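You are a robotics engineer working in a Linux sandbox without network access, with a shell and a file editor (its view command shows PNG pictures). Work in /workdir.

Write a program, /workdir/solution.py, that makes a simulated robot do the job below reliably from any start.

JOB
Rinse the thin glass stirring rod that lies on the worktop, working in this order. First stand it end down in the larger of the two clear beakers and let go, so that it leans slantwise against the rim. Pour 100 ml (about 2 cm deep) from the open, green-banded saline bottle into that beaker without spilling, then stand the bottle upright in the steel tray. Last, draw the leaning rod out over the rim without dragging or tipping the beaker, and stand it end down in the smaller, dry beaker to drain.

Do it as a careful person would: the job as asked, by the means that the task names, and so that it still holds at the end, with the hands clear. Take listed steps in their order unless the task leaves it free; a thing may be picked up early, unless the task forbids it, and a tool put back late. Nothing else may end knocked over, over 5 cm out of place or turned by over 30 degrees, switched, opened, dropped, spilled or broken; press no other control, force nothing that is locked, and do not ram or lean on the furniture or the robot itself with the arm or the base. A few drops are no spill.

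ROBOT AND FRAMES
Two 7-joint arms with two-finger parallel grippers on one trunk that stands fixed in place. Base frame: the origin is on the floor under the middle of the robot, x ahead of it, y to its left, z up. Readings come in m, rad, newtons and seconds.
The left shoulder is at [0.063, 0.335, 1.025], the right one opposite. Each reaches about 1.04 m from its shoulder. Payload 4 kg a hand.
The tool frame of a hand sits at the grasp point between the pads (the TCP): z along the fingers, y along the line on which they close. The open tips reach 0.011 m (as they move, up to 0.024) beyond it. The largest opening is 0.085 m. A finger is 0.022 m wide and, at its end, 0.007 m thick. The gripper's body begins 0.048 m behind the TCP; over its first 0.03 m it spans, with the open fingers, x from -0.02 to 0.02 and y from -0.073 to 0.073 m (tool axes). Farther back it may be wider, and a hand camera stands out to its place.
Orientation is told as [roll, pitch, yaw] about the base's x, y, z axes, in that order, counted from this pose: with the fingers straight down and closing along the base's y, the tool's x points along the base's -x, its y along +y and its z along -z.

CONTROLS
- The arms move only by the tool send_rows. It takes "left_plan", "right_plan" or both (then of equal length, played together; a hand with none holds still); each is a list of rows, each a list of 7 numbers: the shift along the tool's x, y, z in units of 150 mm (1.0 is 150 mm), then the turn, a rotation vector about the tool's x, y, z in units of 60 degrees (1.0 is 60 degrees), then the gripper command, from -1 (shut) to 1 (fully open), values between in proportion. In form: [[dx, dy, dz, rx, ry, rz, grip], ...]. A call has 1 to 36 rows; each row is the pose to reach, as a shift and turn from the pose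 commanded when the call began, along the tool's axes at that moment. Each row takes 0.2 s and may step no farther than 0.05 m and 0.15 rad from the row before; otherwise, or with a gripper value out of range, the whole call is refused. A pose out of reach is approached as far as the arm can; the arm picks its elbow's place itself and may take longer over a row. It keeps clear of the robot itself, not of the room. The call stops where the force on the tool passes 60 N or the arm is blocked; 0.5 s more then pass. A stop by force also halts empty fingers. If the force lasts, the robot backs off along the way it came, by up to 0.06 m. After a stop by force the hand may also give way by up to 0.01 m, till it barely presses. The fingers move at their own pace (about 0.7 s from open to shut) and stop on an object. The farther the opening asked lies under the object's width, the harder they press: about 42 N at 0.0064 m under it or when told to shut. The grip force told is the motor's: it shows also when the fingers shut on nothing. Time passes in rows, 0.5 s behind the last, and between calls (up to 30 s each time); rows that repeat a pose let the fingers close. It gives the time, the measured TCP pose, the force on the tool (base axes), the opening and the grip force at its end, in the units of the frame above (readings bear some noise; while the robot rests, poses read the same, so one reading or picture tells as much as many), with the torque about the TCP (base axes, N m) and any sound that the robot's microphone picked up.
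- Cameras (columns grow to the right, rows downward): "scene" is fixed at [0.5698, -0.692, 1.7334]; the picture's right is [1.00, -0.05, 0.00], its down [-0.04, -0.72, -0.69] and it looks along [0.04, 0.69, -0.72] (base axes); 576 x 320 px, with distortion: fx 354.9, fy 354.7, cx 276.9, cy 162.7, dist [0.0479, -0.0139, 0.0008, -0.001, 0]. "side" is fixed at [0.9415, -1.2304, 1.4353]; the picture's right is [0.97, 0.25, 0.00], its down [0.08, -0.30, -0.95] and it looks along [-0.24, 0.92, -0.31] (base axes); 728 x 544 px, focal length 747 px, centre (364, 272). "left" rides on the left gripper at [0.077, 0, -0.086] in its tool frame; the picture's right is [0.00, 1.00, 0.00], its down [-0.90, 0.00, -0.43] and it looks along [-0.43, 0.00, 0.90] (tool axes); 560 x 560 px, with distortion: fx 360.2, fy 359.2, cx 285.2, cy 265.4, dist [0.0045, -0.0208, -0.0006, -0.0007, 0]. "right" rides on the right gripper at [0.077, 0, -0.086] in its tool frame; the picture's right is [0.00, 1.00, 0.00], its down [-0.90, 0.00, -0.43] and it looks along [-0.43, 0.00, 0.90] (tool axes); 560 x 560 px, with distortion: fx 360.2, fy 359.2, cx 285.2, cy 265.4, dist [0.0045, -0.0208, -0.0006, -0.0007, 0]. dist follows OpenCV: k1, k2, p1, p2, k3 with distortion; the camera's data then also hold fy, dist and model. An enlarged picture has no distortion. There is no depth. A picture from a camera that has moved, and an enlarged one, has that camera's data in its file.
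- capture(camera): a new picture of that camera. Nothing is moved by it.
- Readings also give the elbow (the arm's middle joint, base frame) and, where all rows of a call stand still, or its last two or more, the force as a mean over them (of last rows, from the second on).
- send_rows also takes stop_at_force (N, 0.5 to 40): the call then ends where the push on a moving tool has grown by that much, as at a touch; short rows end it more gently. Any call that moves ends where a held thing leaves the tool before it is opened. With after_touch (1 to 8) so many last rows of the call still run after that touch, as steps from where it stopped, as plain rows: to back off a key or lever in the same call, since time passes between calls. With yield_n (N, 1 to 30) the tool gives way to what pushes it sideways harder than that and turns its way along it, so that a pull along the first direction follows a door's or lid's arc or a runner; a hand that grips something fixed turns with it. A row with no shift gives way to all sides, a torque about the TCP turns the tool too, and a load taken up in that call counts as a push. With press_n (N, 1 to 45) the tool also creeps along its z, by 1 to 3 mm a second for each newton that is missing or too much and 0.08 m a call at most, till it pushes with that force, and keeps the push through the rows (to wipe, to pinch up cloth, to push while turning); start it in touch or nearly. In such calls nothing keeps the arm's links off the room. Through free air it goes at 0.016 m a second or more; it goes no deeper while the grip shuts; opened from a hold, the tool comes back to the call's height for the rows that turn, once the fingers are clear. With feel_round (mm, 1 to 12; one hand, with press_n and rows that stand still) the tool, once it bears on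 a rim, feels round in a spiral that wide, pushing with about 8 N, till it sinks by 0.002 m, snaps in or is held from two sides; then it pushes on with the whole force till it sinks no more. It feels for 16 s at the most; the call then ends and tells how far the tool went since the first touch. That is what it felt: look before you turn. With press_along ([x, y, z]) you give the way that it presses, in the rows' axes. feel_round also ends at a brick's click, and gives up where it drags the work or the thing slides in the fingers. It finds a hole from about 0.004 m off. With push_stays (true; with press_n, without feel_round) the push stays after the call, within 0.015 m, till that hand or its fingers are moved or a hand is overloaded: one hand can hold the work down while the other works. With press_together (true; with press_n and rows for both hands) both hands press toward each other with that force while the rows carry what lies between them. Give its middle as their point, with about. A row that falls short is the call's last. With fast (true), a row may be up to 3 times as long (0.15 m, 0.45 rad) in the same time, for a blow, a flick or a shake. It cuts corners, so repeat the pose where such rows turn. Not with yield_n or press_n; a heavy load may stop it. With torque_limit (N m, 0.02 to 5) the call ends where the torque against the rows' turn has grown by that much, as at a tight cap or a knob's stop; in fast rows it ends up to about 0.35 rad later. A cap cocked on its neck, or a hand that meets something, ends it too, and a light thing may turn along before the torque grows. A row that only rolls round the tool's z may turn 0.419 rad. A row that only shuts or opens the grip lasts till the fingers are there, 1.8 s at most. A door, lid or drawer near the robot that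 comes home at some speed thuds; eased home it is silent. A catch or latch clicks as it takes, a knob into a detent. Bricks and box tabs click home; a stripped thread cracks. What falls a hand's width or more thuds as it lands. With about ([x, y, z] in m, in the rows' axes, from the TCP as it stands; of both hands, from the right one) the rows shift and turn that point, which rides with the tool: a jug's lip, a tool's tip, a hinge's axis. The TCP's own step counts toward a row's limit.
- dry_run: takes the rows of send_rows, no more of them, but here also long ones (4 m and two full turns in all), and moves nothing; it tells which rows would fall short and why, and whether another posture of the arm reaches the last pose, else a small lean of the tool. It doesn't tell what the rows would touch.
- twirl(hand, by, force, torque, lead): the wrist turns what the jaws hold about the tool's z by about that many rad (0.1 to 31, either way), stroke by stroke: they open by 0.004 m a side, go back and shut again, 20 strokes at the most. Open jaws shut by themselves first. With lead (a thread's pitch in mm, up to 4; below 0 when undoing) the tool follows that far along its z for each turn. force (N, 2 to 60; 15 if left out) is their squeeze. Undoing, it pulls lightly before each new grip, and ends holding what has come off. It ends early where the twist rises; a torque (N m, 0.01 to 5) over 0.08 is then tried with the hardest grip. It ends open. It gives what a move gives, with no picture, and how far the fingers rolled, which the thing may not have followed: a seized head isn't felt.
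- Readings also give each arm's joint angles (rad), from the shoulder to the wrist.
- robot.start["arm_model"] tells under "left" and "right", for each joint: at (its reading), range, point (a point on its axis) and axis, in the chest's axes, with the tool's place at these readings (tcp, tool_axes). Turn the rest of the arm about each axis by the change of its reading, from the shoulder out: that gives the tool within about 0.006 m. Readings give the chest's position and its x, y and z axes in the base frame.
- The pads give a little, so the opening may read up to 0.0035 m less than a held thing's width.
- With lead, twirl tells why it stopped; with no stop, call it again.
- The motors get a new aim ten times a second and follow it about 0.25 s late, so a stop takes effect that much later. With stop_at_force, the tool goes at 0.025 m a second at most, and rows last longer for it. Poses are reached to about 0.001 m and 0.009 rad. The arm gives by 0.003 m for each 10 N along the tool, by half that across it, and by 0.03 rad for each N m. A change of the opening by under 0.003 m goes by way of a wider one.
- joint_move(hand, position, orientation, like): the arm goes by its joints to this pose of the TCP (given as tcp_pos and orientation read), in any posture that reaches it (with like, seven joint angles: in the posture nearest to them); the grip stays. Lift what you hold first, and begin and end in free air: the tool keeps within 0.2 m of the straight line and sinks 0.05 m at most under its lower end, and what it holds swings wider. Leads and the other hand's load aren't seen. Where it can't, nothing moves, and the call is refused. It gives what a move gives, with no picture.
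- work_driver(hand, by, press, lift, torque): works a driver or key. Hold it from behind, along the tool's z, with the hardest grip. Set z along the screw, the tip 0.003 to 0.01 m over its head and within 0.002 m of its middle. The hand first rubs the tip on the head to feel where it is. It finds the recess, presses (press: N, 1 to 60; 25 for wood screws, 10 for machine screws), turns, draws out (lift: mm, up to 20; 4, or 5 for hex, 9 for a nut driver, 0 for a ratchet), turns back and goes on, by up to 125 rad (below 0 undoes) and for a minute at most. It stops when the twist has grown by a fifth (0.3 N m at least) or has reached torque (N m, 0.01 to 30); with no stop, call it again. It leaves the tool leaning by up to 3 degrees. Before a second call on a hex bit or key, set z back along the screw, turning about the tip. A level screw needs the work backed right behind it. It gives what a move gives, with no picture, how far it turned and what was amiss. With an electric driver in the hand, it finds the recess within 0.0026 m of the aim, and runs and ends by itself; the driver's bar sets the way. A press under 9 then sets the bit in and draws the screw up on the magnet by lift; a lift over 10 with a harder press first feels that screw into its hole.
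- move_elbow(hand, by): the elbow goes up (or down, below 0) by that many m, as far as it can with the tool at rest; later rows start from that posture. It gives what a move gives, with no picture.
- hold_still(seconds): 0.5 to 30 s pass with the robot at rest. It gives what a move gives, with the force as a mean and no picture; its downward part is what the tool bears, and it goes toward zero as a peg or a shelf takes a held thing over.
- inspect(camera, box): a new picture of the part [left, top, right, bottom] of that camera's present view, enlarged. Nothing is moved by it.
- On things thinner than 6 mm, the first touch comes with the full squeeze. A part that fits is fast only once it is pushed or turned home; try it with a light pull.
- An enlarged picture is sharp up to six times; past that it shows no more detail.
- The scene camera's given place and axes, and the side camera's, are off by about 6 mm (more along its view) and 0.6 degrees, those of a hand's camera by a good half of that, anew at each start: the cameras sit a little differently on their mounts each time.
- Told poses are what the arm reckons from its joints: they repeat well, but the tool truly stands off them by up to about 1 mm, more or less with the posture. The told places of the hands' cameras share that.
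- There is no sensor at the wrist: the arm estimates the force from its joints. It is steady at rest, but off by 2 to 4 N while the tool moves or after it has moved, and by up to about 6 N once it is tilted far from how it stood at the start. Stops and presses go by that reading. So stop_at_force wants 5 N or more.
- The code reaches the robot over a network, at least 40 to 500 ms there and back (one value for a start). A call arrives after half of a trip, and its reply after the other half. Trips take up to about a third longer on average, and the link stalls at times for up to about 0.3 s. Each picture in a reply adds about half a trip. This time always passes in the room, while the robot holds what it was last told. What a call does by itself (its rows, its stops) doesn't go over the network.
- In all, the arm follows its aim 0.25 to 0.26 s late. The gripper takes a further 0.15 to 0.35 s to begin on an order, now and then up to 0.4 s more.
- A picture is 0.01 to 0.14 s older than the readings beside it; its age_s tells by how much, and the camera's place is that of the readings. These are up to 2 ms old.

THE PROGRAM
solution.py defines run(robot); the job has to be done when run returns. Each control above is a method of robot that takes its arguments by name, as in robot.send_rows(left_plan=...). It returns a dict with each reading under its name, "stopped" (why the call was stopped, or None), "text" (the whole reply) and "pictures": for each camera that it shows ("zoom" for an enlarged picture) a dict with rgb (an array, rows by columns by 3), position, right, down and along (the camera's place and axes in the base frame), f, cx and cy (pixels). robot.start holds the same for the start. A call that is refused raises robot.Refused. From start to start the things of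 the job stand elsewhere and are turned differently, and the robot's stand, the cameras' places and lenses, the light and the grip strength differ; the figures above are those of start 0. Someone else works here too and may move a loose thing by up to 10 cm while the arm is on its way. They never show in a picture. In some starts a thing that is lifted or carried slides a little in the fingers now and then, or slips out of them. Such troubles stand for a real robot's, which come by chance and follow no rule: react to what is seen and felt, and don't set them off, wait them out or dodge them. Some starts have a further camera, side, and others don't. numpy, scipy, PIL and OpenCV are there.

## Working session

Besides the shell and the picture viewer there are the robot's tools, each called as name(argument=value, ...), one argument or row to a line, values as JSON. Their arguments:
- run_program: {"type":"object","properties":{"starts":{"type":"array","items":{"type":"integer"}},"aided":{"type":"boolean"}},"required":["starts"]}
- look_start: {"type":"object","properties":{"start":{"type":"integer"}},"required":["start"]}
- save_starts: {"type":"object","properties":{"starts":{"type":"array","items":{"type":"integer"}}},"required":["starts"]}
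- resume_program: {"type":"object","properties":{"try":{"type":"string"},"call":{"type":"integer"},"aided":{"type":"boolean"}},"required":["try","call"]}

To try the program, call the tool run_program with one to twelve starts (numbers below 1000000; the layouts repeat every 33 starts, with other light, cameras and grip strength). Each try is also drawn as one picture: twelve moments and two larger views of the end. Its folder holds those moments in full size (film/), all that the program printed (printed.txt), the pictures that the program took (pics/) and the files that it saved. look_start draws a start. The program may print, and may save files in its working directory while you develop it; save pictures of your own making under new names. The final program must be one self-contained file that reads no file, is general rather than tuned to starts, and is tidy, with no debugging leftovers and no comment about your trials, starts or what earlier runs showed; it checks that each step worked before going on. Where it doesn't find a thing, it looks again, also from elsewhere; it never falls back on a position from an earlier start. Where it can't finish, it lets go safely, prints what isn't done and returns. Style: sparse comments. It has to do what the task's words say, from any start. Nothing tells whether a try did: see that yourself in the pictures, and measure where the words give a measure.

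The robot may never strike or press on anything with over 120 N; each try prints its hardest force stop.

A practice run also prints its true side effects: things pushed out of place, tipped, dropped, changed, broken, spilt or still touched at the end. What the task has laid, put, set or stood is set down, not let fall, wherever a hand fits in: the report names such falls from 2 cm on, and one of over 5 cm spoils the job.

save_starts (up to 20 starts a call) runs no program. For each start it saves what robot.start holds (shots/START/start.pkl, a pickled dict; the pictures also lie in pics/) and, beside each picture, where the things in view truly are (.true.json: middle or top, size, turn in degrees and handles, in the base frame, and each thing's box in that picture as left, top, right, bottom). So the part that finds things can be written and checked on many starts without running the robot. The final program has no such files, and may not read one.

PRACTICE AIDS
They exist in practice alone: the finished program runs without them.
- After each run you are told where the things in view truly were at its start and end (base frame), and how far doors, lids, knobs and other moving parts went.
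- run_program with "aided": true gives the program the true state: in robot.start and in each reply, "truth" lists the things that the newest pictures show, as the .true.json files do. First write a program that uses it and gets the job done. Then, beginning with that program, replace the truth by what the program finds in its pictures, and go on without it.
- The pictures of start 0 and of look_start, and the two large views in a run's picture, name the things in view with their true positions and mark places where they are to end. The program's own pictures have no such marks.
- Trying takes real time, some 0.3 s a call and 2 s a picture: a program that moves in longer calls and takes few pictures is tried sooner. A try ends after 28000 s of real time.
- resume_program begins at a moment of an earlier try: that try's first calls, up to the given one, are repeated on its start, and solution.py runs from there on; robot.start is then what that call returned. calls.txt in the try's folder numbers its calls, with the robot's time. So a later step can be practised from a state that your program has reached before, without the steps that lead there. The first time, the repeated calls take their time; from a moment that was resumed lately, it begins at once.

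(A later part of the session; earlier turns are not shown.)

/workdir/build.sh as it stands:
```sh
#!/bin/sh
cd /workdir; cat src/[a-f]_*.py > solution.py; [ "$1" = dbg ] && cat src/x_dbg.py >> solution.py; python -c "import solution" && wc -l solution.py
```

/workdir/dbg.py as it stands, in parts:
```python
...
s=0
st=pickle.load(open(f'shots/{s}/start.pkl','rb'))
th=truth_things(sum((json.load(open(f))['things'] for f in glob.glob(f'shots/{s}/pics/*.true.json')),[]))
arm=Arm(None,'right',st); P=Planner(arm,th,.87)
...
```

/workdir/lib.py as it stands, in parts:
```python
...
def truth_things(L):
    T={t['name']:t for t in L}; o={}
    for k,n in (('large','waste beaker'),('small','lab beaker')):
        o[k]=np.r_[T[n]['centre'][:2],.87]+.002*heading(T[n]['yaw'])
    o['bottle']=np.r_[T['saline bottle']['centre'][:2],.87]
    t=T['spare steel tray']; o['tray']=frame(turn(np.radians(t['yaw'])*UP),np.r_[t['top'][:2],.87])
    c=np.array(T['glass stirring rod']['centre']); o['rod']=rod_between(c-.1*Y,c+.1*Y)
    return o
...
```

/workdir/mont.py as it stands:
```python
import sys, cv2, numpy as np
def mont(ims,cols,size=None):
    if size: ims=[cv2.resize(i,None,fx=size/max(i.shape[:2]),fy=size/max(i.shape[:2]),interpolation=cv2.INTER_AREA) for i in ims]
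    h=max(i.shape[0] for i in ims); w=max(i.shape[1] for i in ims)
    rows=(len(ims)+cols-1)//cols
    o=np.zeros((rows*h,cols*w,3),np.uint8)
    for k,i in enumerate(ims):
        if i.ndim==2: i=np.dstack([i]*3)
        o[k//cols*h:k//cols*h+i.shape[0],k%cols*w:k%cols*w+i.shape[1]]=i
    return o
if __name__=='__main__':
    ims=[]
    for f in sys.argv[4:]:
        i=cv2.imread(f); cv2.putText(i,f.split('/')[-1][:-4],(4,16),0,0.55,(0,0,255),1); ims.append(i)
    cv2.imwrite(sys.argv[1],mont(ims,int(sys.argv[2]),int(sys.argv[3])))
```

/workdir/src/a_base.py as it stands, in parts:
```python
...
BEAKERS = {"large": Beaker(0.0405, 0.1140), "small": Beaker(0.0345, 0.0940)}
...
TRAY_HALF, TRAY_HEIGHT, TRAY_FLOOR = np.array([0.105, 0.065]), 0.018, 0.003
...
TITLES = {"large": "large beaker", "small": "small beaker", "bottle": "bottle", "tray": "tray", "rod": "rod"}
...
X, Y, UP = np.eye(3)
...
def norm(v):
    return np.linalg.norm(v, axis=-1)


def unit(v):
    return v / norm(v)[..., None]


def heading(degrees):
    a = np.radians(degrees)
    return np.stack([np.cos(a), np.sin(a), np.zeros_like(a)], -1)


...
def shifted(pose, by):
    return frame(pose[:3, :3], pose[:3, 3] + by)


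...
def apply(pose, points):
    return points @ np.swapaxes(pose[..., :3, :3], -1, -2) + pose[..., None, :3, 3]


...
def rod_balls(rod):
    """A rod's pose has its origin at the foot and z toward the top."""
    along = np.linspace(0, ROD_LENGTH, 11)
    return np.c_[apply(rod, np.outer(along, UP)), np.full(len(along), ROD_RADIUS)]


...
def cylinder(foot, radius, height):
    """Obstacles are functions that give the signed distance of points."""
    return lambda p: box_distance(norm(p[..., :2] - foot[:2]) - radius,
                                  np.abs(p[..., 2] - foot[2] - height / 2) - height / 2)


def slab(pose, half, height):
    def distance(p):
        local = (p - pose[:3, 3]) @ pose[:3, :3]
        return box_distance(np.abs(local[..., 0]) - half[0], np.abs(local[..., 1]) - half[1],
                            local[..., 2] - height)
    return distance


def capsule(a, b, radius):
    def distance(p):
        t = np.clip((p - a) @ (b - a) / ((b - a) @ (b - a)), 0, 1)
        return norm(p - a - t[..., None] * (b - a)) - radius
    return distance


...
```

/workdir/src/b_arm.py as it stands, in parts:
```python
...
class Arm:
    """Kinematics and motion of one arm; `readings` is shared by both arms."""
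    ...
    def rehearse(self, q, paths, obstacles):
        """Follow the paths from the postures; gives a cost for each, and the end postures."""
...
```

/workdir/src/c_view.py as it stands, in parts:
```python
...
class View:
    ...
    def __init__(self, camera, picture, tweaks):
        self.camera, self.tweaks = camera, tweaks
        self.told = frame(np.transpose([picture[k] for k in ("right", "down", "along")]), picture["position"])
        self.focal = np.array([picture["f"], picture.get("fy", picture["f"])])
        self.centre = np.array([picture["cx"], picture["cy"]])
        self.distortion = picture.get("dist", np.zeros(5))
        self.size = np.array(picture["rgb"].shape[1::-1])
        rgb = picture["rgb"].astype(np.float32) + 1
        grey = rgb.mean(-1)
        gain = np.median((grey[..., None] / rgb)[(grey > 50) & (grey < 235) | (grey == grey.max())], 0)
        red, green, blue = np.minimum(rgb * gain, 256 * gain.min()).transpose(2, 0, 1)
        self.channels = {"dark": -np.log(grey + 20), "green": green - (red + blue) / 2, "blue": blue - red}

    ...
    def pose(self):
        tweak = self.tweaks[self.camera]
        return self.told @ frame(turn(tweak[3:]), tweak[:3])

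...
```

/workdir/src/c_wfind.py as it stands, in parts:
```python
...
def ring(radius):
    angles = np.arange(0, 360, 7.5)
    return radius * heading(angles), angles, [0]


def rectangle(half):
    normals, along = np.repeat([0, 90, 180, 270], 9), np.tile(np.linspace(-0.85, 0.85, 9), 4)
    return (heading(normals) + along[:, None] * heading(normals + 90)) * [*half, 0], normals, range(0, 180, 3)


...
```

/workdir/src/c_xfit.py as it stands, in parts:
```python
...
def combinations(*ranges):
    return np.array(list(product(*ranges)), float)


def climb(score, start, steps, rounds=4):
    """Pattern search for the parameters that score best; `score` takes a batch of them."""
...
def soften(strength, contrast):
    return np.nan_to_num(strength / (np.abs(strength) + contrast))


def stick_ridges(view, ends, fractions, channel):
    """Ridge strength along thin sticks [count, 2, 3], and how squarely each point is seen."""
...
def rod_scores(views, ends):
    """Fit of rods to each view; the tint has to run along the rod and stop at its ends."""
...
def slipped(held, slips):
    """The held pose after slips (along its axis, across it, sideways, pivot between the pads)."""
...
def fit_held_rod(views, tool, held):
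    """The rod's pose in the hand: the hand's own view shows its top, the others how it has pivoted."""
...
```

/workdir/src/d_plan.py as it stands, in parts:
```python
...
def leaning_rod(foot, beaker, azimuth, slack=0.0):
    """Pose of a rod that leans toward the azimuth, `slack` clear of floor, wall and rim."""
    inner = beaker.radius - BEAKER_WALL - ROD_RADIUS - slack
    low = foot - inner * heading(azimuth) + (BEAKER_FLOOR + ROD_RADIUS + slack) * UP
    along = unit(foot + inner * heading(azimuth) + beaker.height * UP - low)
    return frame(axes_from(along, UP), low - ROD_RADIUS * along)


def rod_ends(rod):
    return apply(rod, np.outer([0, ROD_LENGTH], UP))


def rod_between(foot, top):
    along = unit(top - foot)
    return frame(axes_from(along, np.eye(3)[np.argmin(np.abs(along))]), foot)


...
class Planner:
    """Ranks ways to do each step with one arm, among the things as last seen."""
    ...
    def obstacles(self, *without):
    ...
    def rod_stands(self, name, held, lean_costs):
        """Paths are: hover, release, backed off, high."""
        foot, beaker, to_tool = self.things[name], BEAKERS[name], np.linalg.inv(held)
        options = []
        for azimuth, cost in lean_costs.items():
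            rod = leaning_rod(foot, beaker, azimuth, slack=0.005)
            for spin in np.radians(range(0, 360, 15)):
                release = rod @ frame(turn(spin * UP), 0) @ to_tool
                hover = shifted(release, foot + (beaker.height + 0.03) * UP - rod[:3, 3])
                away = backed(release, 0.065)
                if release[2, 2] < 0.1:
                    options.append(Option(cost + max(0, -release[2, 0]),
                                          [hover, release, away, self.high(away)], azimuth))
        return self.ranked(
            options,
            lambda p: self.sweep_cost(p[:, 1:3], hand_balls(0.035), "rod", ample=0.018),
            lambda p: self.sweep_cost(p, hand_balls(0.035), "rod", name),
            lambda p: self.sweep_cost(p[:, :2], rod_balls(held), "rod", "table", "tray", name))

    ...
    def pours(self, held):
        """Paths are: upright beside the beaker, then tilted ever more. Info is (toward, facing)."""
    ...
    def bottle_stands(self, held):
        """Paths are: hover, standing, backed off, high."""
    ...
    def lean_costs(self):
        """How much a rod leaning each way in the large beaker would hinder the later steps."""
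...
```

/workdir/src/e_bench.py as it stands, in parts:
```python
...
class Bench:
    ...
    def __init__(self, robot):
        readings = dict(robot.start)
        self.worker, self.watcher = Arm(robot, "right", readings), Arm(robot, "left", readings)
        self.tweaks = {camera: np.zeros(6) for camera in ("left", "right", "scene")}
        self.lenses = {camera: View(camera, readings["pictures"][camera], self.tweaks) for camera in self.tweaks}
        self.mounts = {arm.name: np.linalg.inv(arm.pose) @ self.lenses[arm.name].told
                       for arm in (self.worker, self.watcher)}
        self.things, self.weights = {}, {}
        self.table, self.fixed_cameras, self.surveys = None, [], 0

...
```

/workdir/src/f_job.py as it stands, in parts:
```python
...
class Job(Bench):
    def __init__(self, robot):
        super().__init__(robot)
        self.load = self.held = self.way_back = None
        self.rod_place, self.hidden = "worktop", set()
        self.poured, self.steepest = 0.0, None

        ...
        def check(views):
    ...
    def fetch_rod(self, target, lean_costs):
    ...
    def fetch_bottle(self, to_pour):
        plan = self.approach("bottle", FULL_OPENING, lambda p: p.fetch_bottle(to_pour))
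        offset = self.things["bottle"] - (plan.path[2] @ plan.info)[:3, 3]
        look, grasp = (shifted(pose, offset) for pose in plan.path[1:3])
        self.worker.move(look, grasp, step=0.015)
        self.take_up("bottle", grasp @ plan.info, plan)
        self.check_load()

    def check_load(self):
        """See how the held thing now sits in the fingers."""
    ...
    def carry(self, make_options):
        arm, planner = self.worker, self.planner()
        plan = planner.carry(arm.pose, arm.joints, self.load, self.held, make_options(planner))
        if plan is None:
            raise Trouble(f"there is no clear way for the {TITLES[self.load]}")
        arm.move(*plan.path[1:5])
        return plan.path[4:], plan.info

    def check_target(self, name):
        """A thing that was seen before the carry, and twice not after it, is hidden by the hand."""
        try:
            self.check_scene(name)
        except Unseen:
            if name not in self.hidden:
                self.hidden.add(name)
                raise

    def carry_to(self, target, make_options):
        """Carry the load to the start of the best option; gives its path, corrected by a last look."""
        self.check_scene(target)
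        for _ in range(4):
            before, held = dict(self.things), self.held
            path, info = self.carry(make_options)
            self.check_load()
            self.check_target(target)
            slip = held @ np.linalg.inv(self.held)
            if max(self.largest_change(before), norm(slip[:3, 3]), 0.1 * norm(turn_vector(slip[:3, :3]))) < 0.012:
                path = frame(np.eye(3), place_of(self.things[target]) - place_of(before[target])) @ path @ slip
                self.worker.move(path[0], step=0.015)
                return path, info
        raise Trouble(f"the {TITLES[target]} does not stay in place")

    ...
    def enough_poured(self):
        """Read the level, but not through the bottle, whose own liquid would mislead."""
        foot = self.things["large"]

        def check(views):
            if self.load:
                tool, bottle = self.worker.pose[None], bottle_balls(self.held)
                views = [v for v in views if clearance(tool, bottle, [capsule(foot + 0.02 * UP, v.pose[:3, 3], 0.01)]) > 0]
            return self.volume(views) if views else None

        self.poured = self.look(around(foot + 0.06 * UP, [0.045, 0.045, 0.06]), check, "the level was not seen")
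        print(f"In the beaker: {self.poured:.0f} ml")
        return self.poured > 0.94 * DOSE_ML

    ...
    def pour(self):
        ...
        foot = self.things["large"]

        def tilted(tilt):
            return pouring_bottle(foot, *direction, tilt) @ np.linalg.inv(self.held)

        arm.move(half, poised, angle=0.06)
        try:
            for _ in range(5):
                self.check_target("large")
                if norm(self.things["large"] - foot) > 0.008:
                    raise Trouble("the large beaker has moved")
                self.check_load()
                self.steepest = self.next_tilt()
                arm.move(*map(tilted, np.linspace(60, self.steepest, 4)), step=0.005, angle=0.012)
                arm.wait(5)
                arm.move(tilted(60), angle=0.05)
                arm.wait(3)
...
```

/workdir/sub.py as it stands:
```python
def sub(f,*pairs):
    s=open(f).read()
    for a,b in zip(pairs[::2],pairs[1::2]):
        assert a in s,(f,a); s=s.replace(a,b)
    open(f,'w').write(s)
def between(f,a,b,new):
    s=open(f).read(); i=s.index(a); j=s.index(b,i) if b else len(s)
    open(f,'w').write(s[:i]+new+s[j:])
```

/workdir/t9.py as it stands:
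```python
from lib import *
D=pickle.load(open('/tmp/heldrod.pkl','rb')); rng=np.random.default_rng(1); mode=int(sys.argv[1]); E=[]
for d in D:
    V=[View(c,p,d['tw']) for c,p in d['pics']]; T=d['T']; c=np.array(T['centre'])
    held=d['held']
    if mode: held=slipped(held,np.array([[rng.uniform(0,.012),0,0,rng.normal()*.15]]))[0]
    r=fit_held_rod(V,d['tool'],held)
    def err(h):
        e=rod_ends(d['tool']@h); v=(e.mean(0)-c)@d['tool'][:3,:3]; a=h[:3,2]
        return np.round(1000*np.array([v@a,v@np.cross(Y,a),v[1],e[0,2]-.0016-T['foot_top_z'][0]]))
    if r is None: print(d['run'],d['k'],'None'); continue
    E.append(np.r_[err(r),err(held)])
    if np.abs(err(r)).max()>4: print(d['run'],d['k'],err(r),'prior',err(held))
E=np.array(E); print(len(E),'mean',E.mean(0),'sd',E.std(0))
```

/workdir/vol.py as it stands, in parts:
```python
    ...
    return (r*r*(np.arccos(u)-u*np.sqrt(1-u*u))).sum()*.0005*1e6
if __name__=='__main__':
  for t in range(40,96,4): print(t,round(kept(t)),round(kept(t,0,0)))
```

View /workdir/v/a.png

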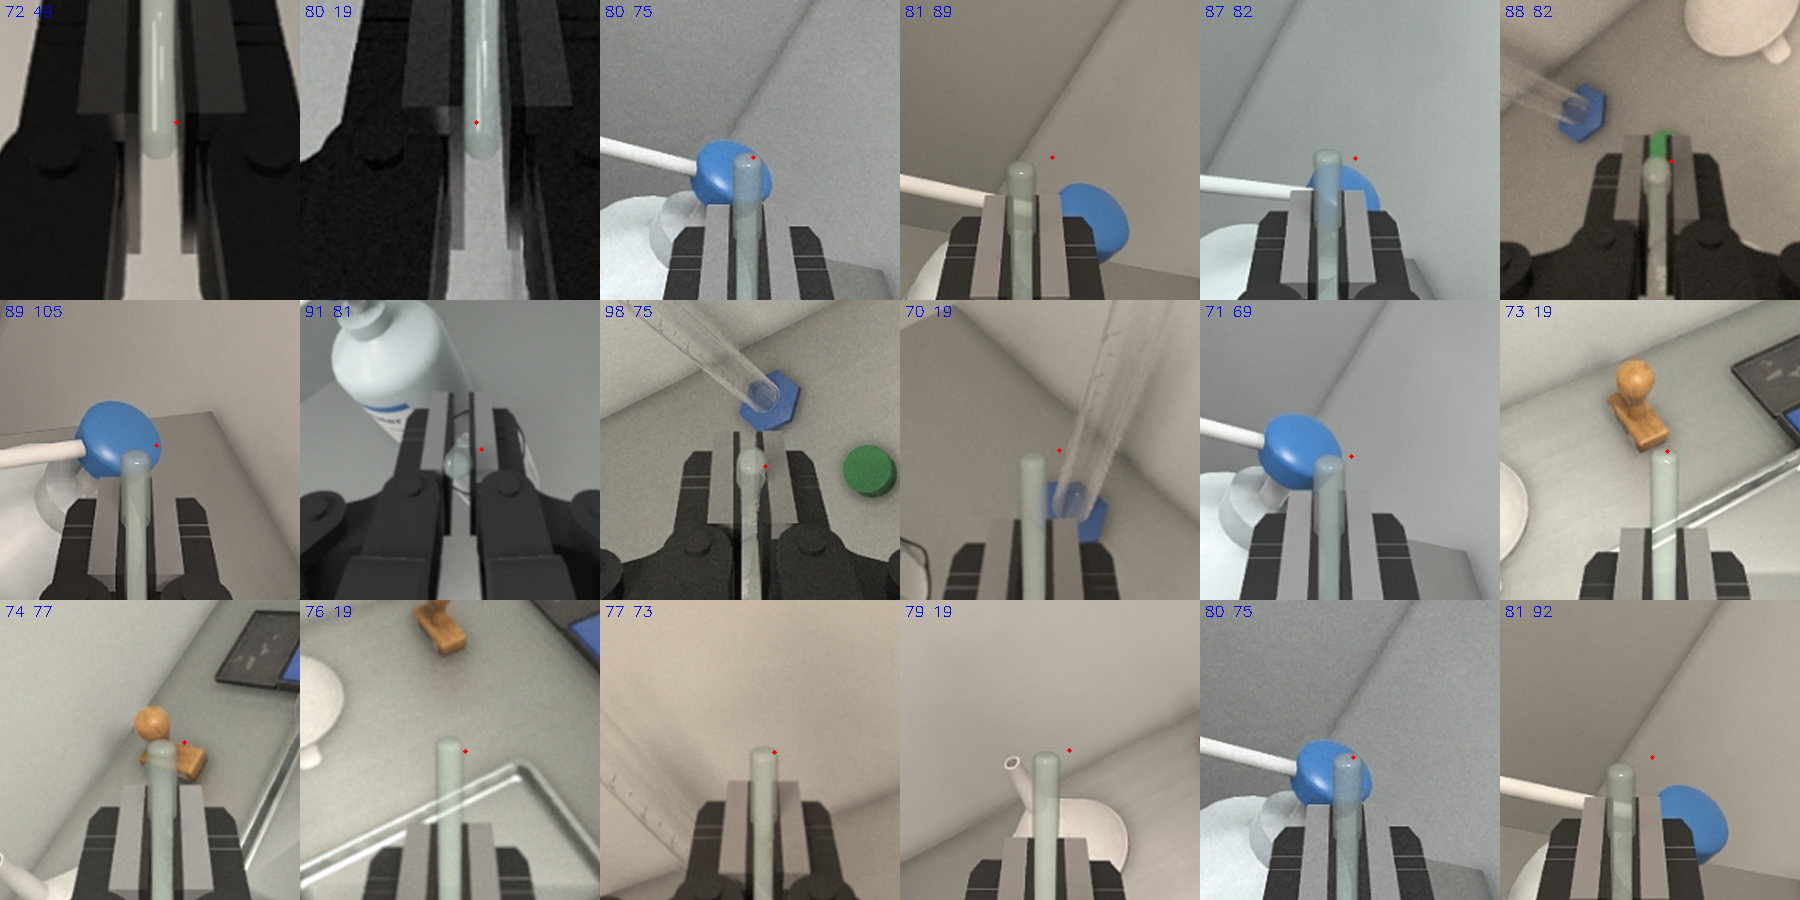

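```bash
cd /workdir && python - <<'E'
from sub import *
between('src/c_xfit.py','def fit_held_rod','def fit_held_bottle','''def fit_held_rod(views, tool, held):
    """The rod's pose in the hand; the hand's own view shows only where its top is."""
    own, *others = views
    askance = np.array([min(2.5 * abs(unit(view.pose[:3, 3] - tool[:3, 3]) @ tool[:3, 1]), 1) for view in others])
    fractions = np.linspace(0.97, 1.03, 12)

    def score(slips):
        ends = rod_ends(tool @ slipped(held, slips))
        strength, squareness = stick_ridges(own, ends, fractions, "green")
        top = 0.02 * (soften(strength, 3) * squareness ** 2) @ np.sign(1 - fractions)
        doubt = (np.maximum(-5 * slips[:, 0], 15 * slips[:, 0]) + 2000 * norm(slips[:, 1:3]) ** 2
                 + np.minimum(0.3 * np.abs(slips[:, 3]), 0.12))
        return top + askance @ (rod_scores(others, ends) - 0.04).clip(0) - doubt

    slips = combinations([0], (-0.003, 0, 0.003), (-0.003, 0, 0.003), np.radians(np.arange(-84, 85)))
    slips = slips[np.argmax(score(slips))] + np.outer(np.arange(-0.024, 0.001, 0.002), [1, 0, 0, 0])
    best = climb(score, slips[np.argmax(score(slips))], np.array([0.002, 0.002, 0.002, 0.01]))[None]
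    seen = askance * rod_scores(others, rod_ends(tool @ slipped(held, best)))[:, 0]
    needed = 0.15 + min(0.6 * abs(best[0, 3]), 0.13)
    return slipped(held, best * [1, 1, 0, 1])[0] if seen.max() > needed else None


''')
E
python t9.py 1 > /tmp/o1 & python t9.py 0; wait; cat /tmp/o1
```

```text
81 89 None
89 99 [  0. -17.   0.  -4.] prior [ 1. -3.  0.  1.]
90 82 [-5.  1. -0. -3.] prior [-5.  2. -0. -3.]
74 mean [-0.24 -1.07 -0.15  0.15 -0.04 -0.72 -0.15  0.49] sd [1.44 2.23 1.05 1.53 1.59 1.61 1.05 1.55]
81 89 None
88 82 [10.  1. -0. 10.] prior [10.  5. -0. 11.]
89 75 None
89 87 [ 5. -1.  1.  4.] prior [ 5. -7.  1.  2.]
89 99 None
89 105 [ 5. -1.  0.  5.] prior [ 0. 21.  0. 33.]
89 126 None
89 132 None
91 81 [ 8. -1.  1.  7.] prior [ 6. 13.  1. -4.]
70 mean [ 1.47 -0.6  -0.16  1.7   5.06  0.34 -0.14  5.66] sd [2.16 1.24 1.08 1.92 3.77 9.01 1.07 7.61]
```

```bash
cd /workdir && python - <<'E'
from sub import *
sub('src/d_plan.py','''            rod = leaning_rod(foot, beaker, azimuth, slack=0.005)
''','''            rod = leaning_rod(foot, beaker, azimuth, slack=0.0055)
            cost += 4 * max(rod[:3, 2] @ unit(self.eyes[0] - rod_ends(rod)[1]) - 0.6, 0)  # seen end-on
''')
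between('src/f_job.py','    def check_target','    def carry_to','''    def unless_hidden(self, check, *arguments):
        """What is missed twice at the same point of the job is taken to be hidden by the hand."""
        try:
            check(*arguments)
        except Unseen as unseen:
            if str(unseen) not in self.missed:
                self.missed.add(str(unseen))
                raise

''')
sub('src/f_job.py','self.hidden =','self.missed =','''            self.check_load()
            self.check_target(target)
''','''            self.unless_hidden(self.check_load)
            self.unless_hidden(self.check_scene, target)
''','self.check_target("large")','self.unless_hidden(self.check_scene, "large")','0.94 * DOSE','0.93 * DOSE')
E
cat > tplan.py <<'E'
from lib import *
def load(s):
    st=pickle.load(open(f'shots/{s}/start.pkl','rb'))
    th=truth_things(sum((json.load(open(f))['things'] for f in glob.glob(f'shots/{s}/pics/*.true.json')),[]))
    b=np.r_[rod_ends(th['rod']).mean(0)[:2],.87]-[.7,-.18,0]
    far=max(th['large'][0],th['small'][0],th['bottle'][0],th['tray'][0,3])
    th['clutter']=[cylinder(b+[.85,.26,0],.05,.17),cylinder(b+[.85,.26,0],.022,.228),capsule(b+[.85,.26,.207],b+[.765,.26,.207],.018),lambda p:max(far+.08,.97)-p[...,0]]
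    real=[(b+[.85,.26,0],.05),(b+[.97,.08,0],.02),(b+[1.07,.15,0],.04),(b+[1.05,-.05,0],.06),(b+[1.07,-.22,0],.04),(b+[.97,-.38,0],.06),(b+[1.05,-.38,0],.06)]
    return st,th,real
def dist(th,n,p):
    if n=='tray': return slab(th[n],TRAY_HALF,1)(p)
    if n=='rod': return capsule(*rod_ends(th[n]),.003)(p)
    return cylinder(th[n],{'large':.043,'small':.037,'bottle':.03}[n],1)(p)
def pts(th,n):
    if n=='tray': return apply(th[n],rectangle(TRAY_HALF)[0])+.003*UP
    if n=='rod': return rod_balls(th[n])[:,:3]
    return th[n]+ring({'large':.043,'small':.037,'bottle':.03}[n])[0]+.003*UP
def perturb(th,real,n,rng,lying):
    for _ in range(200):
        o=rng.uniform(.04,.1)*heading(rng.uniform(0,360)); t=dict(th)
        t[n]=shifted(t[n],o) if t[n].ndim==2 else t[n]+o
        if n=='rod':
            c=rod_ends(t[n]).mean(0); h=heading(90+rng.normal()*20); t[n]=rod_between(c-.1*h,c+.1*h)
        if n=='large' and not lying: t['rod']=shifted(t['rod'],o)
        p=pts(t,n)
        if p[:,0].min()>.52 and all(dist(t,m,p).min()>GAP for m in TITLES if m!=n and (lying or m!='rod')) and all(cylinder(c,r,1)(p).min()>GAP for c,r in real):
            th.update(t); return o
GAP=.03
def main(s,seed,verbose=False):
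    st,th,real=load(s); rng=np.random.default_rng([s,seed]); arms=[Arm(None,n,st) for n in ('right','left')]
    PL=lambda a:Planner(a,th,.87,[np.array([.44,-.44*a.side,1.5]),np.array(st['pictures']['scene']['position'])])
    when,what=[(0,'rod'),(1,'large'),(2,'bottle'),(3,'large'),(4,'tray'),(5,'large'),(6,'small'),(0,'small'),(0,'bottle'),(0,'tray')][seed%10] if seed>=0 else (9,0)
    note=[]
    def ev(k):
        if k==when: note.append((what,perturb(th,real,what,rng,k==0)))
    def choose(f):
        p=f(PL(arms[0]))
        if p is None or p.cost>9:
            q=f(PL(arms[1]))
            if q and (p is None or q.cost+2<p.cost): arms.reverse(); p=q
        return p
    def fail(step): print(s,seed,'FAIL',step,when,note,{n:(v[:2,3] if v.ndim==2 else v[:2]) for n,v in th.items() if n!='clutter'}.__repr__().replace('array','').replace("'",''),flush=True); return th,arms,PL
    lc=PL(arms[0]).lean_costs(); ev(0)
    a=choose(lambda P:P.fetch_rod(None,'large',lc))
    if not a: return fail('pick')
    ev(1); P=PL(arms[0]); b=P.carry(a.path[-1],a.last,'rod',a.info,P.rod_stands('large',a.info,lc))
    if not b: return fail('lean')
    th['rod']=leaning_rod(th['large'],BEAKERS['large'],b.info); ev(2)
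    a=choose(lambda P:P.fetch_bottle(True))
    if not a: return fail('bottle')
    ev(3); P=PL(arms[0]); b=P.carry(a.path[-1],a.last,'bottle',a.info,P.pours(a.info))
    if not b: return fail('pour')
    q=arms[0].rehearse(b.first[None],b.path[None,:5],P.obstacles('bottle'))[1][0]
    ev(4); c=P.carry(b.path[4],q,'bottle',a.info,P.bottle_stands(a.info))
    if not c: return fail('park')
    th['bottle']=(c.path[5]@a.info)[:3,3]; ev(5)
    lc={az:1.5*max(heading(az)[0],0) for az in range(0,360,20)}
    a=choose(lambda P:P.fetch_rod('large','small',lc))
    if not a: return fail('draw')
    ev(6); P=PL(arms[0]); b=P.carry(a.path[-1],a.last,'rod',a.info,P.rod_stands('small',a.info,lc))
    if not b: return fail('drain')
if __name__=='__main__':
    for s in range(int(sys.argv[1]),33,2):
        for seed in eval(sys.argv[2]): main(s,seed)
E
export OMP_NUM_THREADS=1 OPENBLAS_NUM_THREADS=1; time (python tplan.py 0 '[-1,s%10,(s+5)%10]' > /tmp/o1 2>&1 & python tplan.py 1 '[-1,s%10,(s+5)%10]'; wait; cat /tmp/o1)
```

```text
Traceback (most recent call last):
  File "/workdir/tplan.py", line 64, in <module>
    for seed in eval(sys.argv[2]): main(s,seed)
                                   ~~~~^^^^^^^^
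  File "/workdir/tplan.py", line 30, in main
    st,th,real=load(s); rng=np.random.default_rng([s,seed]); arms=[Arm(None,n,st) for n in ('right','left')]
                            ~~~~~~~~~~~~~~~~~~~~~^^^^^^^^^^
  File "numpy/random/_generator.pyx", line 5082, in numpy.random._generator.default_rng
  File "numpy/random/_pcg64.pyx", line 123, in numpy.random._pcg64.PCG64.__init__
  File "numpy/random/bit_generator.pyx", line 535, in numpy.random.bit_generator.BitGenerator.__init__
  File "numpy/random/bit_generator.pyx", line 315, in numpy.random.bit_generator.SeedSequence.__init__
  File "numpy/random/bit_generator.pyx", line 389, in numpy.random.bit_generator.SeedSequence.get_assembled_entropy
  File "numpy/random/bit_generator.pyx", line 148, in numpy.random.bit_generator._coerce_to_uint32_array
  File "numpy/random/bit_generator.pyx", line 140, in numpy.random.bit_generator._coerce_to_uint32_array
  File "numpy/random/bit_generator.pyx", line 70, in numpy.random.bit_generator._int_to_uint32_array
ValueError: expected non-negative integerTraceback (most recent call last):
  File "/workdir/tplan.py", line 64, in <module>
    for seed in eval(sys.argv[2]): main(s,seed)
                                   ~~~~^^^^^^^^
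  File "/workdir/tplan.py", line 30, in main
    st,th,real=load(s); rng=np.random.default_rng([s,seed]); arms=[Arm(None,n,st) for n in ('right','left')]
                            ~~~~~~~~~~~~~~~~~~~~~^^^^^^^^^^
  File "numpy/random/_generator.pyx", line 5082, in numpy.random._generator.default_rng
  File "numpy/random/_pcg64.pyx", line 123, in numpy.random._pcg64.PCG64.__init__
  File "numpy/random/bit_generator.pyx", line 535, in numpy.random.bit_generator.BitGenerator.__init__
  File "numpy/random/bit_generator.pyx", line 315, in numpy.random.bit_generator.SeedSequence.__init__
  File "numpy/random/bit_generator.pyx", line 389, in numpy.random.bit_generator.SeedSequence.get_assembled_entropy
  File "numpy/random/bit_generator.pyx", line 148, in numpy.random.bit_generator._coerce_to_uint32_array
  File "numpy/random/bit_generator.pyx", line 140, in numpy.random.bit_generator._coerce_to_uint32_array
  File "numpy/random/bit_generator.pyx", line 70, in numpy.random.bit_generator._int_to_uint32_array
ValueError: expected non-negative integer

real	0m0.563s
user	0m0.903s
sys	0m0.108s
```

```bash
cd /workdir && sed -i 's/default_rng(\[s,seed\])/default_rng([s,seed+1])/' tplan.py; export OMP_NUM_THREADS=1 OPENBLAS_NUM_THREADS=1; time (python tplan.py 0 '[-1,s%10,(s+5)%10]' > /tmp/o1 2>&1 & python tplan.py 1 '[-1,s%10,(s+5)%10]' > /tmp/o2 2>&1; wait; tail -20 /tmp/o1 /tmp/o2)
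```

```text
Still running in the background as job /tmp/bash_jobs.1000/6c9f68998801 (pid 4232).
```

```bash
cat /tmp/o1 /tmp/o2 | cut -c1-260
```

```text
(no output)
```

```bash
cd /workdir && cat > t11.py <<'E'
from tplan import *
for d in sorted(glob.glob('runs/01[012]_*')):
    s=int(d.split('start')[1]); st,th,_=load(s%33)
    log=pickle.load(open(d+'/log.pkl','rb')); t=truth_things(sum((e[3] for e in log[:8]),[]))
    df={n:round(float(norm((th[n][:3,3] if th[n].ndim==2 else th[n])-(t[n][:3,3] if t[n].ndim==2 else t[n]))),3) for n in t}
    if max(df.values())>.003: print(s,df)
E
python t11.py
```

```text
Traceback (most recent call last):
  File "/workdir/t11.py", line 4, in <module>
    log=pickle.load(open(d+'/log.pkl','rb')); t=truth_things(sum((e[3] for e in log[:8]),[]))
                                                ~~~~~~~~~~~~^^^^^^^^^^^^^^^^^^^^^^^^^^^^^^^^^
  File "/workdir/lib.py", line 11, in truth_things
    t=T['spare steel tray']; o['tray']=frame(turn(np.radians(t['yaw'])*UP),np.r_[t['top'][:2],.87])
                                                                                 ~^^^^^^^
KeyError: 'top'
```

```bash
cd /workdir && sed -i "s/np.r_\[t\['top'\]\[:2\],.87\]/np.r_[(t.get('top') or t['centre'])[:2],.87]/" lib.py && python t11.py; ./build.sh dbg
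```

```text
1524 solution.py
```

run_program(
  starts=[1013,2023,3036,4051,5062,6073,7084,8095,9106,10117],
)

```text
start 1013: the program ran to its end; ended at 309 s after 156 calls; force stops 0; side effects: none; picture: runs/013_start1013/film.png
truly, at the start (base frame, m): glass stirring rod middle [0.7, -0.18, 0.873], turned 180.0 degrees; waste beaker middle [0.741, 0.001, 0.927], turned 7.0 degrees; saline bottle middle [0.672, 0.257, 0.941], turned 13.0 degrees; spare steel tray top [0.833, -0.2, 0.873], turned -170.0 degrees; lab beaker middle [0.84, 0.125, 0.917], turned -132.0 degrees
truly, at the end (base frame, m): glass stirring rod middle [0.85, 0.102, 0.96], turned -19.0 degrees; waste beaker middle [0.741, 0.001, 0.927], turned 7.0 degrees; saline bottle middle [0.837, -0.198, 0.945], turned 14.0 degrees; spare steel tray top [0.833, -0.2, 0.873], turned -170.0 degrees; lab beaker middle [0.84, 0.125, 0.917], turned -132.0 degrees; water dispenser pump middle [0.837, 0.26, 1.075], slid to -0.0 (shut 0.0, open 0.024); water dispenser bottle middle [0.85, 0.26, 0.958], turned 180.0 degrees; bottle cap middle [0.97, 0.08, 0.878], turned 180.0 degrees; measuring cylinder middle [1.07, 0.15, 0.995], turned 180.0 degrees; funnel middle [1.05, -0.05, 0.932], turned 180.0 degrees; spare steel tray middle [0.833, -0.2, 0.879], turned -170.0 degrees
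truly, parts that move: water dispenser pump slides from 0 (shut) to 24 (open) mm: -0 at the start, -0 to -0 on the way, -0 at the end; right checking bench door turns from 0 (shut) to 108 (open) degrees: 0 at the start, 0 to 0 on the way, 0 at the end
In the beaker: 59 ml
In the beaker: 90 ml
In the beaker: 99 ml
Done

start 2023: the program ran to its end; ended at 292 s after 144 calls; force stops 0; side effects: none; picture: runs/013_start2023/film.png
truly, at the start (base frame, m): glass stirring rod middle [0.65, -0.23, 0.873], turned 180.0 degrees; waste beaker middle [0.613, -0.053, 0.927], turned 24.0 degrees; saline bottle middle [0.642, 0.216, 0.941], turned 18.0 degrees; spare steel tray top [0.78, -0.148, 0.873], turned -90.0 degrees; lab beaker middle [0.702, 0.062, 0.917], turned -75.0 degrees
truly, at the end (base frame, m): glass stirring rod middle [0.709, 0.036, 0.959], turned -42.0 degrees; waste beaker middle [0.613, -0.053, 0.927], turned 24.0 degrees; saline bottle middle [0.784, -0.146, 0.945], turned 27.0 degrees; spare steel tray top [0.78, -0.148, 0.873], turned -90.0 degrees; lab beaker middle [0.702, 0.062, 0.917], turned -75.0 degrees; water dispenser pump middle [0.787, 0.21, 1.075], slid to -0.0 (shut 0.0, open 0.024); water dispenser bottle middle [0.8, 0.21, 0.958], turned 180.0 degrees; spare steel tray middle [0.78, -0.148, 0.879], turned -90.0 degrees; bottle cap middle [0.92, 0.03, 0.878], turned 180.0 degrees; measuring cylinder middle [1.02, 0.1, 0.995], turned 180.0 degrees
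truly, parts that move: water dispenser pump slides from 0 (shut) to 24 (open) mm: -0 at the start, -0 to -0 on the way, -0 at the end; right checking bench door turns from 0 (shut) to 108 (open) degrees: 0 at the start, 0 to 0 on the way, 0 at the end
In the beaker: 49 ml
In the beaker: 104 ml
Done

start 3036: the program ran to its end; ended at 292 s after 156 calls; force stops 0; side effects: none; picture: runs/013_start3036/film.png
truly, at the start (base frame, m): glass stirring rod middle [0.7, -0.18, 0.873], turned 180.0 degrees; waste beaker middle [0.769, 0.0, 0.927], turned -178.0 degrees; saline bottle middle [0.888, -0.064, 0.941], turned -154.0 degrees; spare steel tray top [0.9, -0.222, 0.873], turned -90.0 degrees; lab beaker middle [0.962, 0.148, 0.917], turned 2.0 degrees
truly, at the end (base frame, m): glass stirring rod middle [0.952, 0.126, 0.959], turned -114.0 degrees; waste beaker middle [0.768, 0.0, 0.927], turned -176.0 degrees; saline bottle middle [0.901, -0.221, 0.945], turned 148.0 degrees; spare steel tray top [0.9, -0.222, 0.873], turned -90.0 degrees; lab beaker middle [0.962, 0.148, 0.917], turned 2.0 degrees; water dispenser pump middle [0.837, 0.26, 1.075], slid to -0.0 (shut 0.0, open 0.024); water dispenser bottle middle [0.85, 0.26, 0.958], turned 180.0 degrees; measuring cylinder middle [1.07, 0.15, 0.995], turned 180.0 degrees; bottle cap middle [0.97, 0.08, 0.878], turned 180.0 degrees; funnel middle [1.05, -0.05, 0.932], turned 180.0 degrees; spare steel tray middle [0.9, -0.222, 0.879], turned -90.0 degrees
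truly, parts that move: water dispenser pump slides from 0 (shut) to 24 (open) mm: -0 at the start, -0 to -0 on the way, -0 at the end; right checking bench door turns from 0 (shut) to 108 (open) degrees: 0 at the start, 0 to 0 on the way, 0 at the end
In the beaker: 57 ml
In the beaker: 88 ml
In the beaker: 100 ml
Done

start 4051: the program ran to its end; ended at 298 s after 156 calls; force stops 0; side effects: none; picture: runs/013_start4051/film.png
truly, at the start (base frame, m): glass stirring rod middle [0.65, -0.13, 0.873], turned 180.0 degrees; waste beaker middle [0.745, 0.036, 0.927], turned -129.0 degrees; saline bottle middle [0.582, 0.192, 0.941], turned 149.0 degrees; spare steel tray top [0.765, -0.211, 0.873], turned 68.0 degrees; lab beaker middle [0.804, 0.197, 0.917], turned -29.0 degrees
truly, at the end (base frame, m): glass stirring rod middle [0.796, 0.173, 0.96], turned -23.0 degrees; waste beaker middle [0.742, 0.037, 0.927], turned -125.0 degrees; saline bottle middle [0.77, -0.201, 0.945], turned 130.0 degrees; spare steel tray top [0.765, -0.211, 0.873], turned 68.0 degrees; lab beaker middle [0.804, 0.196, 0.917], turned -29.0 degrees; water dispenser pump middle [0.787, 0.31, 1.075], slid to -0.0 (shut 0.0, open 0.024); water dispenser bottle middle [0.8, 0.31, 0.958], turned 180.0 degrees; bottle cap middle [0.92, 0.13, 0.878], turned 180.0 degrees; measuring cylinder middle [1.02, 0.2, 0.995], turned 180.0 degrees; funnel middle [1.0, 0.0, 0.932], turned 180.0 degrees; spare steel tray middle [0.765, -0.211, 0.879], turned 68.0 degrees
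truly, parts that move: water dispenser pump slides from 0 (shut) to 24 (open) mm: -0 at the start, -0 to -0 on the way, -0 at the end; right checking bench door turns from 0 (shut) to 108 (open) degrees: 0 at the start, 0 to 0 on the way, 0 at the end
In the beaker: 61 ml
In the beaker: 85 ml
In the beaker: 100 ml
Done

start 5062: the program ran to its end; ended at 282 s after 149 calls; force stops 0; side effects: none; picture: runs/013_start5062/film.png
truly, at the start (base frame, m): glass stirring rod middle [0.7, -0.13, 0.873], turned 180.0 degrees; waste beaker middle [0.786, 0.06, 0.927], turned -10.0 degrees; saline bottle middle [0.659, 0.205, 0.941], turned -117.0 degrees; spare steel tray top [0.817, -0.164, 0.873], turned -68.0 degrees; lab beaker middle [0.885, 0.173, 0.917], turned -123.0 degrees
truly, at the end (base frame, m): glass stirring rod middle [0.87, 0.151, 0.959], turned -58.0 degrees; waste beaker middle [0.786, 0.059, 0.927], turned -10.0 degrees; saline bottle middle [0.83, -0.159, 0.945], turned -91.0 degrees; spare steel tray top [0.817, -0.164, 0.873], turned -68.0 degrees; lab beaker middle [0.885, 0.173, 0.917], turned -123.0 degrees; water dispenser pump middle [0.837, 0.31, 1.075], slid to -0.0 (shut 0.0, open 0.024); water dispenser bottle middle [0.85, 0.31, 0.958], turned 180.0 degrees; bottle cap middle [0.97, 0.13, 0.878], turned 180.0 degrees; measuring cylinder middle [1.07, 0.2, 0.995], turned 180.0 degrees; funnel middle [1.05, 0.0, 0.932], turned 180.0 degrees; spare steel tray middle [0.817, -0.164, 0.879], turned -68.0 degrees
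truly, parts that move: water dispenser pump slides from 0 (shut) to 24 (open) mm: -0 at the start, -0 to -0 on the way, -0 at the end; right checking bench door turns from 0 (shut) to 108 (open) degrees: 0 at the start, 0 to 0 on the way, 0 at the end
In the beaker: 47 ml
In the beaker: 102 ml
Done

start 6073: the program ran to its end; ended at 316 s after 144 calls; force stops 0; side effects: none; picture: runs/013_start6073/film.png
truly, at the start (base frame, m): glass stirring rod middle [0.65, -0.13, 0.873], turned 180.0 degrees; waste beaker middle [0.663, 0.051, 0.927], turned 155.0 degrees; saline bottle middle [0.73, 0.182, 0.941], turned 17.0 degrees; spare steel tray top [0.85, -0.172, 0.873], turned -90.0 degrees; lab beaker middle [0.822, 0.17, 0.917], turned 180.0 degrees
truly, at the end (base frame, m): glass stirring rod middle [0.832, 0.148, 0.959], turned -28.0 degrees; waste beaker middle [0.664, 0.05, 0.927], turned 154.0 degrees; saline bottle middle [0.85, -0.168, 0.945], turned 17.0 degrees; spare steel tray top [0.85, -0.172, 0.873], turned -90.0 degrees; lab beaker middle [0.822, 0.17, 0.917], turned 180.0 degrees; water dispenser pump middle [0.787, 0.31, 1.075], slid to -0.0 (shut 0.0, open 0.024); water dispenser bottle middle [0.8, 0.31, 0.958], turned 180.0 degrees; bottle cap middle [0.92, 0.13, 0.878], turned 180.0 degrees; measuring cylinder middle [1.02, 0.2, 0.995], turned 180.0 degrees; funnel middle [1.0, 0.0, 0.932], turned 180.0 degrees; spare steel tray middle [0.85, -0.172, 0.879], turned -90.0 degrees
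truly, parts that move: water dispenser pump slides from 0 (shut) to 24 (open) mm: -0 at the start, -0 to -0 on the way, -0 at the end; right checking bench door turns from 0 (shut) to 108 (open) degrees: 0 at the start, 0 to 0 on the way, 0 at the end
In the beaker: 56 ml
In the beaker: 94 ml
Done

start 7084: the program ran to its end; ended at 308 s after 144 calls; force stops 0; side effects: none; picture: runs/013_start7084/film.png
truly, at the start (base frame, m): glass stirring rod middle [0.65, -0.18, 0.873], turned 180.0 degrees; waste beaker middle [0.625, 0.018, 0.927], turned 83.0 degrees; saline bottle middle [0.694, 0.263, 0.941], turned -178.0 degrees; spare steel tray top [0.85, -0.222, 0.873], turned -90.0 degrees; lab beaker middle [0.794, 0.082, 0.917], turned -38.0 degrees
truly, at the end (base frame, m): glass stirring rod middle [0.8, 0.057, 0.96], turned -27.0 degrees; waste beaker middle [0.625, 0.017, 0.927], turned 83.0 degrees; saline bottle middle [0.852, -0.221, 0.945], turned -174.0 degrees; spare steel tray top [0.85, -0.222, 0.873], turned -90.0 degrees; lab beaker middle [0.794, 0.082, 0.917], turned -38.0 degrees; water dispenser pump middle [0.787, 0.26, 1.075], slid to -0.0 (shut 0.0, open 0.024); water dispenser bottle middle [0.8, 0.26, 0.958], turned 180.0 degrees; bottle cap middle [0.92, 0.08, 0.878], turned 180.0 degrees; measuring cylinder middle [1.02, 0.15, 0.995], turned 180.0 degrees; funnel middle [1.0, -0.05, 0.932], turned 180.0 degrees; spare steel tray middle [0.85, -0.222, 0.879], turned -90.0 degrees
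truly, parts that move: water dispenser pump slides from 0 (shut) to 24 (open) mm: -0 at the start, -0 to -0 on the way, -0 at the end; right checking bench door turns from 0 (shut) to 108 (open) degrees: 0 at the start, 0 to 0 on the way, 0 at the end
In the beaker: 58 ml
In the beaker: 95 ml
Done

start 8095: the program ran to its end; ended at 320 s after 144 calls; force stops 0; side effects: none; picture: runs/013_start8095/film.png
truly, at the start (base frame, m): glass stirring rod middle [0.65, -0.23, 0.873], turned 180.0 degrees; waste beaker middle [0.613, -0.053, 0.927], turned 24.0 degrees; saline bottle middle [0.642, 0.216, 0.941], turned 18.0 degrees; spare steel tray top [0.78, -0.148, 0.873], turned -90.0 degrees; lab beaker middle [0.702, 0.062, 0.917], turned -75.0 degrees
truly, at the end (base frame, m): glass stirring rod middle [0.709, 0.037, 0.959], turned -28.0 degrees; waste beaker middle [0.613, -0.053, 0.927], turned 24.0 degrees; saline bottle middle [0.782, -0.169, 0.945], turned 8.0 degrees; spare steel tray top [0.78, -0.148, 0.873], turned -90.0 degrees; lab beaker middle [0.702, 0.062, 0.917], turned -75.0 degrees; water dispenser pump middle [0.787, 0.21, 1.075], slid to -0.0 (shut 0.0, open 0.024); water dispenser bottle middle [0.8, 0.21, 0.958], turned 180.0 degrees; spare steel tray middle [0.78, -0.148, 0.879], turned -90.0 degrees; bottle cap middle [0.92, 0.03, 0.878], turned 180.0 degrees; measuring cylinder middle [1.02, 0.1, 0.995], turned 180.0 degrees
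truly, parts that move: water dispenser pump slides from 0 (shut) to 24 (open) mm: -0 at the start, -0 to -0 on the way, -0 at the end; right checking bench door turns from 0 (shut) to 108 (open) degrees: 0 at the start, 0 to 0 on the way, 0 at the end
In the beaker: 56 ml
In the beaker: 93 ml
Done

start 9106: the program ran to its end; ended at 297 s after 157 calls; force stops 0; side effects: none; picture: runs/013_start9106/film.png
truly, at the start (base frame, m): glass stirring rod middle [0.65, -0.23, 0.873], turned 180.0 degrees; waste beaker middle [0.772, -0.08, 0.927], turned 180.0 degrees; saline bottle middle [0.642, 0.13, 0.941], turned -96.0 degrees; spare steel tray top [0.85, -0.272, 0.873], turned -90.0 degrees; lab beaker middle [0.819, 0.032, 0.917], turned -75.0 degrees
truly, at the end (base frame, m): glass stirring rod middle [0.833, 0.051, 0.96], turned 63.0 degrees; waste beaker middle [0.772, -0.08, 0.927], turned 180.0 degrees; saline bottle middle [0.849, -0.273, 0.945], turned -86.0 degrees; spare steel tray top [0.85, -0.272, 0.873], turned -90.0 degrees; lab beaker middle [0.819, 0.032, 0.917], turned -75.0 degrees; water dispenser pump middle [0.787, 0.21, 1.075], slid to -0.0 (shut 0.0, open 0.024); water dispenser bottle middle [0.8, 0.21, 0.958], turned 180.0 degrees; measuring cylinder middle [1.02, 0.1, 0.995], turned 180.0 degrees; bottle cap middle [0.92, 0.03, 0.878], turned 180.0 degrees; funnel middle [1.0, -0.1, 0.932], turned 180.0 degrees
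truly, parts that move: water dispenser pump slides from 0 (shut) to 24 (open) mm: -0 at the start, -0 to -0 on the way, -0 at the end; right checking bench door turns from 0 (shut) to 108 (open) degrees: 0 at the start, 0 to 0 on the way, 0 at the end
In the beaker: 54 ml
In the beaker: 82 ml
In the beaker: 111 ml
Done

start 10117: the program ran to its end; ended at 307 s after 144 calls; force stops 0; side effects: none; picture: runs/013_start10117/film.png
truly, at the start (base frame, m): glass stirring rod middle [0.65, -0.13, 0.873], turned 180.0 degrees; waste beaker middle [0.748, 0.044, 0.927], turned 164.0 degrees; saline bottle middle [0.558, 0.357, 0.941], turned -164.0 degrees; spare steel tray top [0.778, -0.192, 0.873], turned 178.0 degrees; lab beaker middle [0.792, 0.163, 0.917], turned -146.0 degrees
truly, at the end (base frame, m): glass stirring rod middle [0.809, 0.146, 0.96], turned 8.0 degrees; waste beaker middle [0.748, 0.044, 0.927], turned 164.0 degrees; saline bottle middle [0.78, -0.189, 0.945], turned -164.0 degrees; spare steel tray top [0.778, -0.192, 0.873], turned 178.0 degrees; lab beaker middle [0.792, 0.163, 0.917], turned -146.0 degrees; water dispenser pump middle [0.787, 0.31, 1.075], slid to -0.0 (shut 0.0, open 0.024); water dispenser bottle middle [0.8, 0.31, 0.958], turned 180.0 degrees; bottle cap middle [0.92, 0.13, 0.878], turned 180.0 degrees; measuring cylinder middle [1.02, 0.2, 0.995], turned 180.0 degrees; funnel middle [1.0, 0.0, 0.932], turned 180.0 degrees; spare steel tray middle [0.778, -0.192, 0.879], turned 178.0 degrees
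truly, parts that move: water dispenser pump slides from 0 (shut) to 24 (open) mm: -0 at the start, -0 to -0 on the way, -0 at the end; right checking bench door turns from 0 (shut) to 108 (open) degrees: 0 at the start, 0 to 0 on the way, 0 at the end
In the beaker: 49 ml
In the beaker: 94 ml
Done
```

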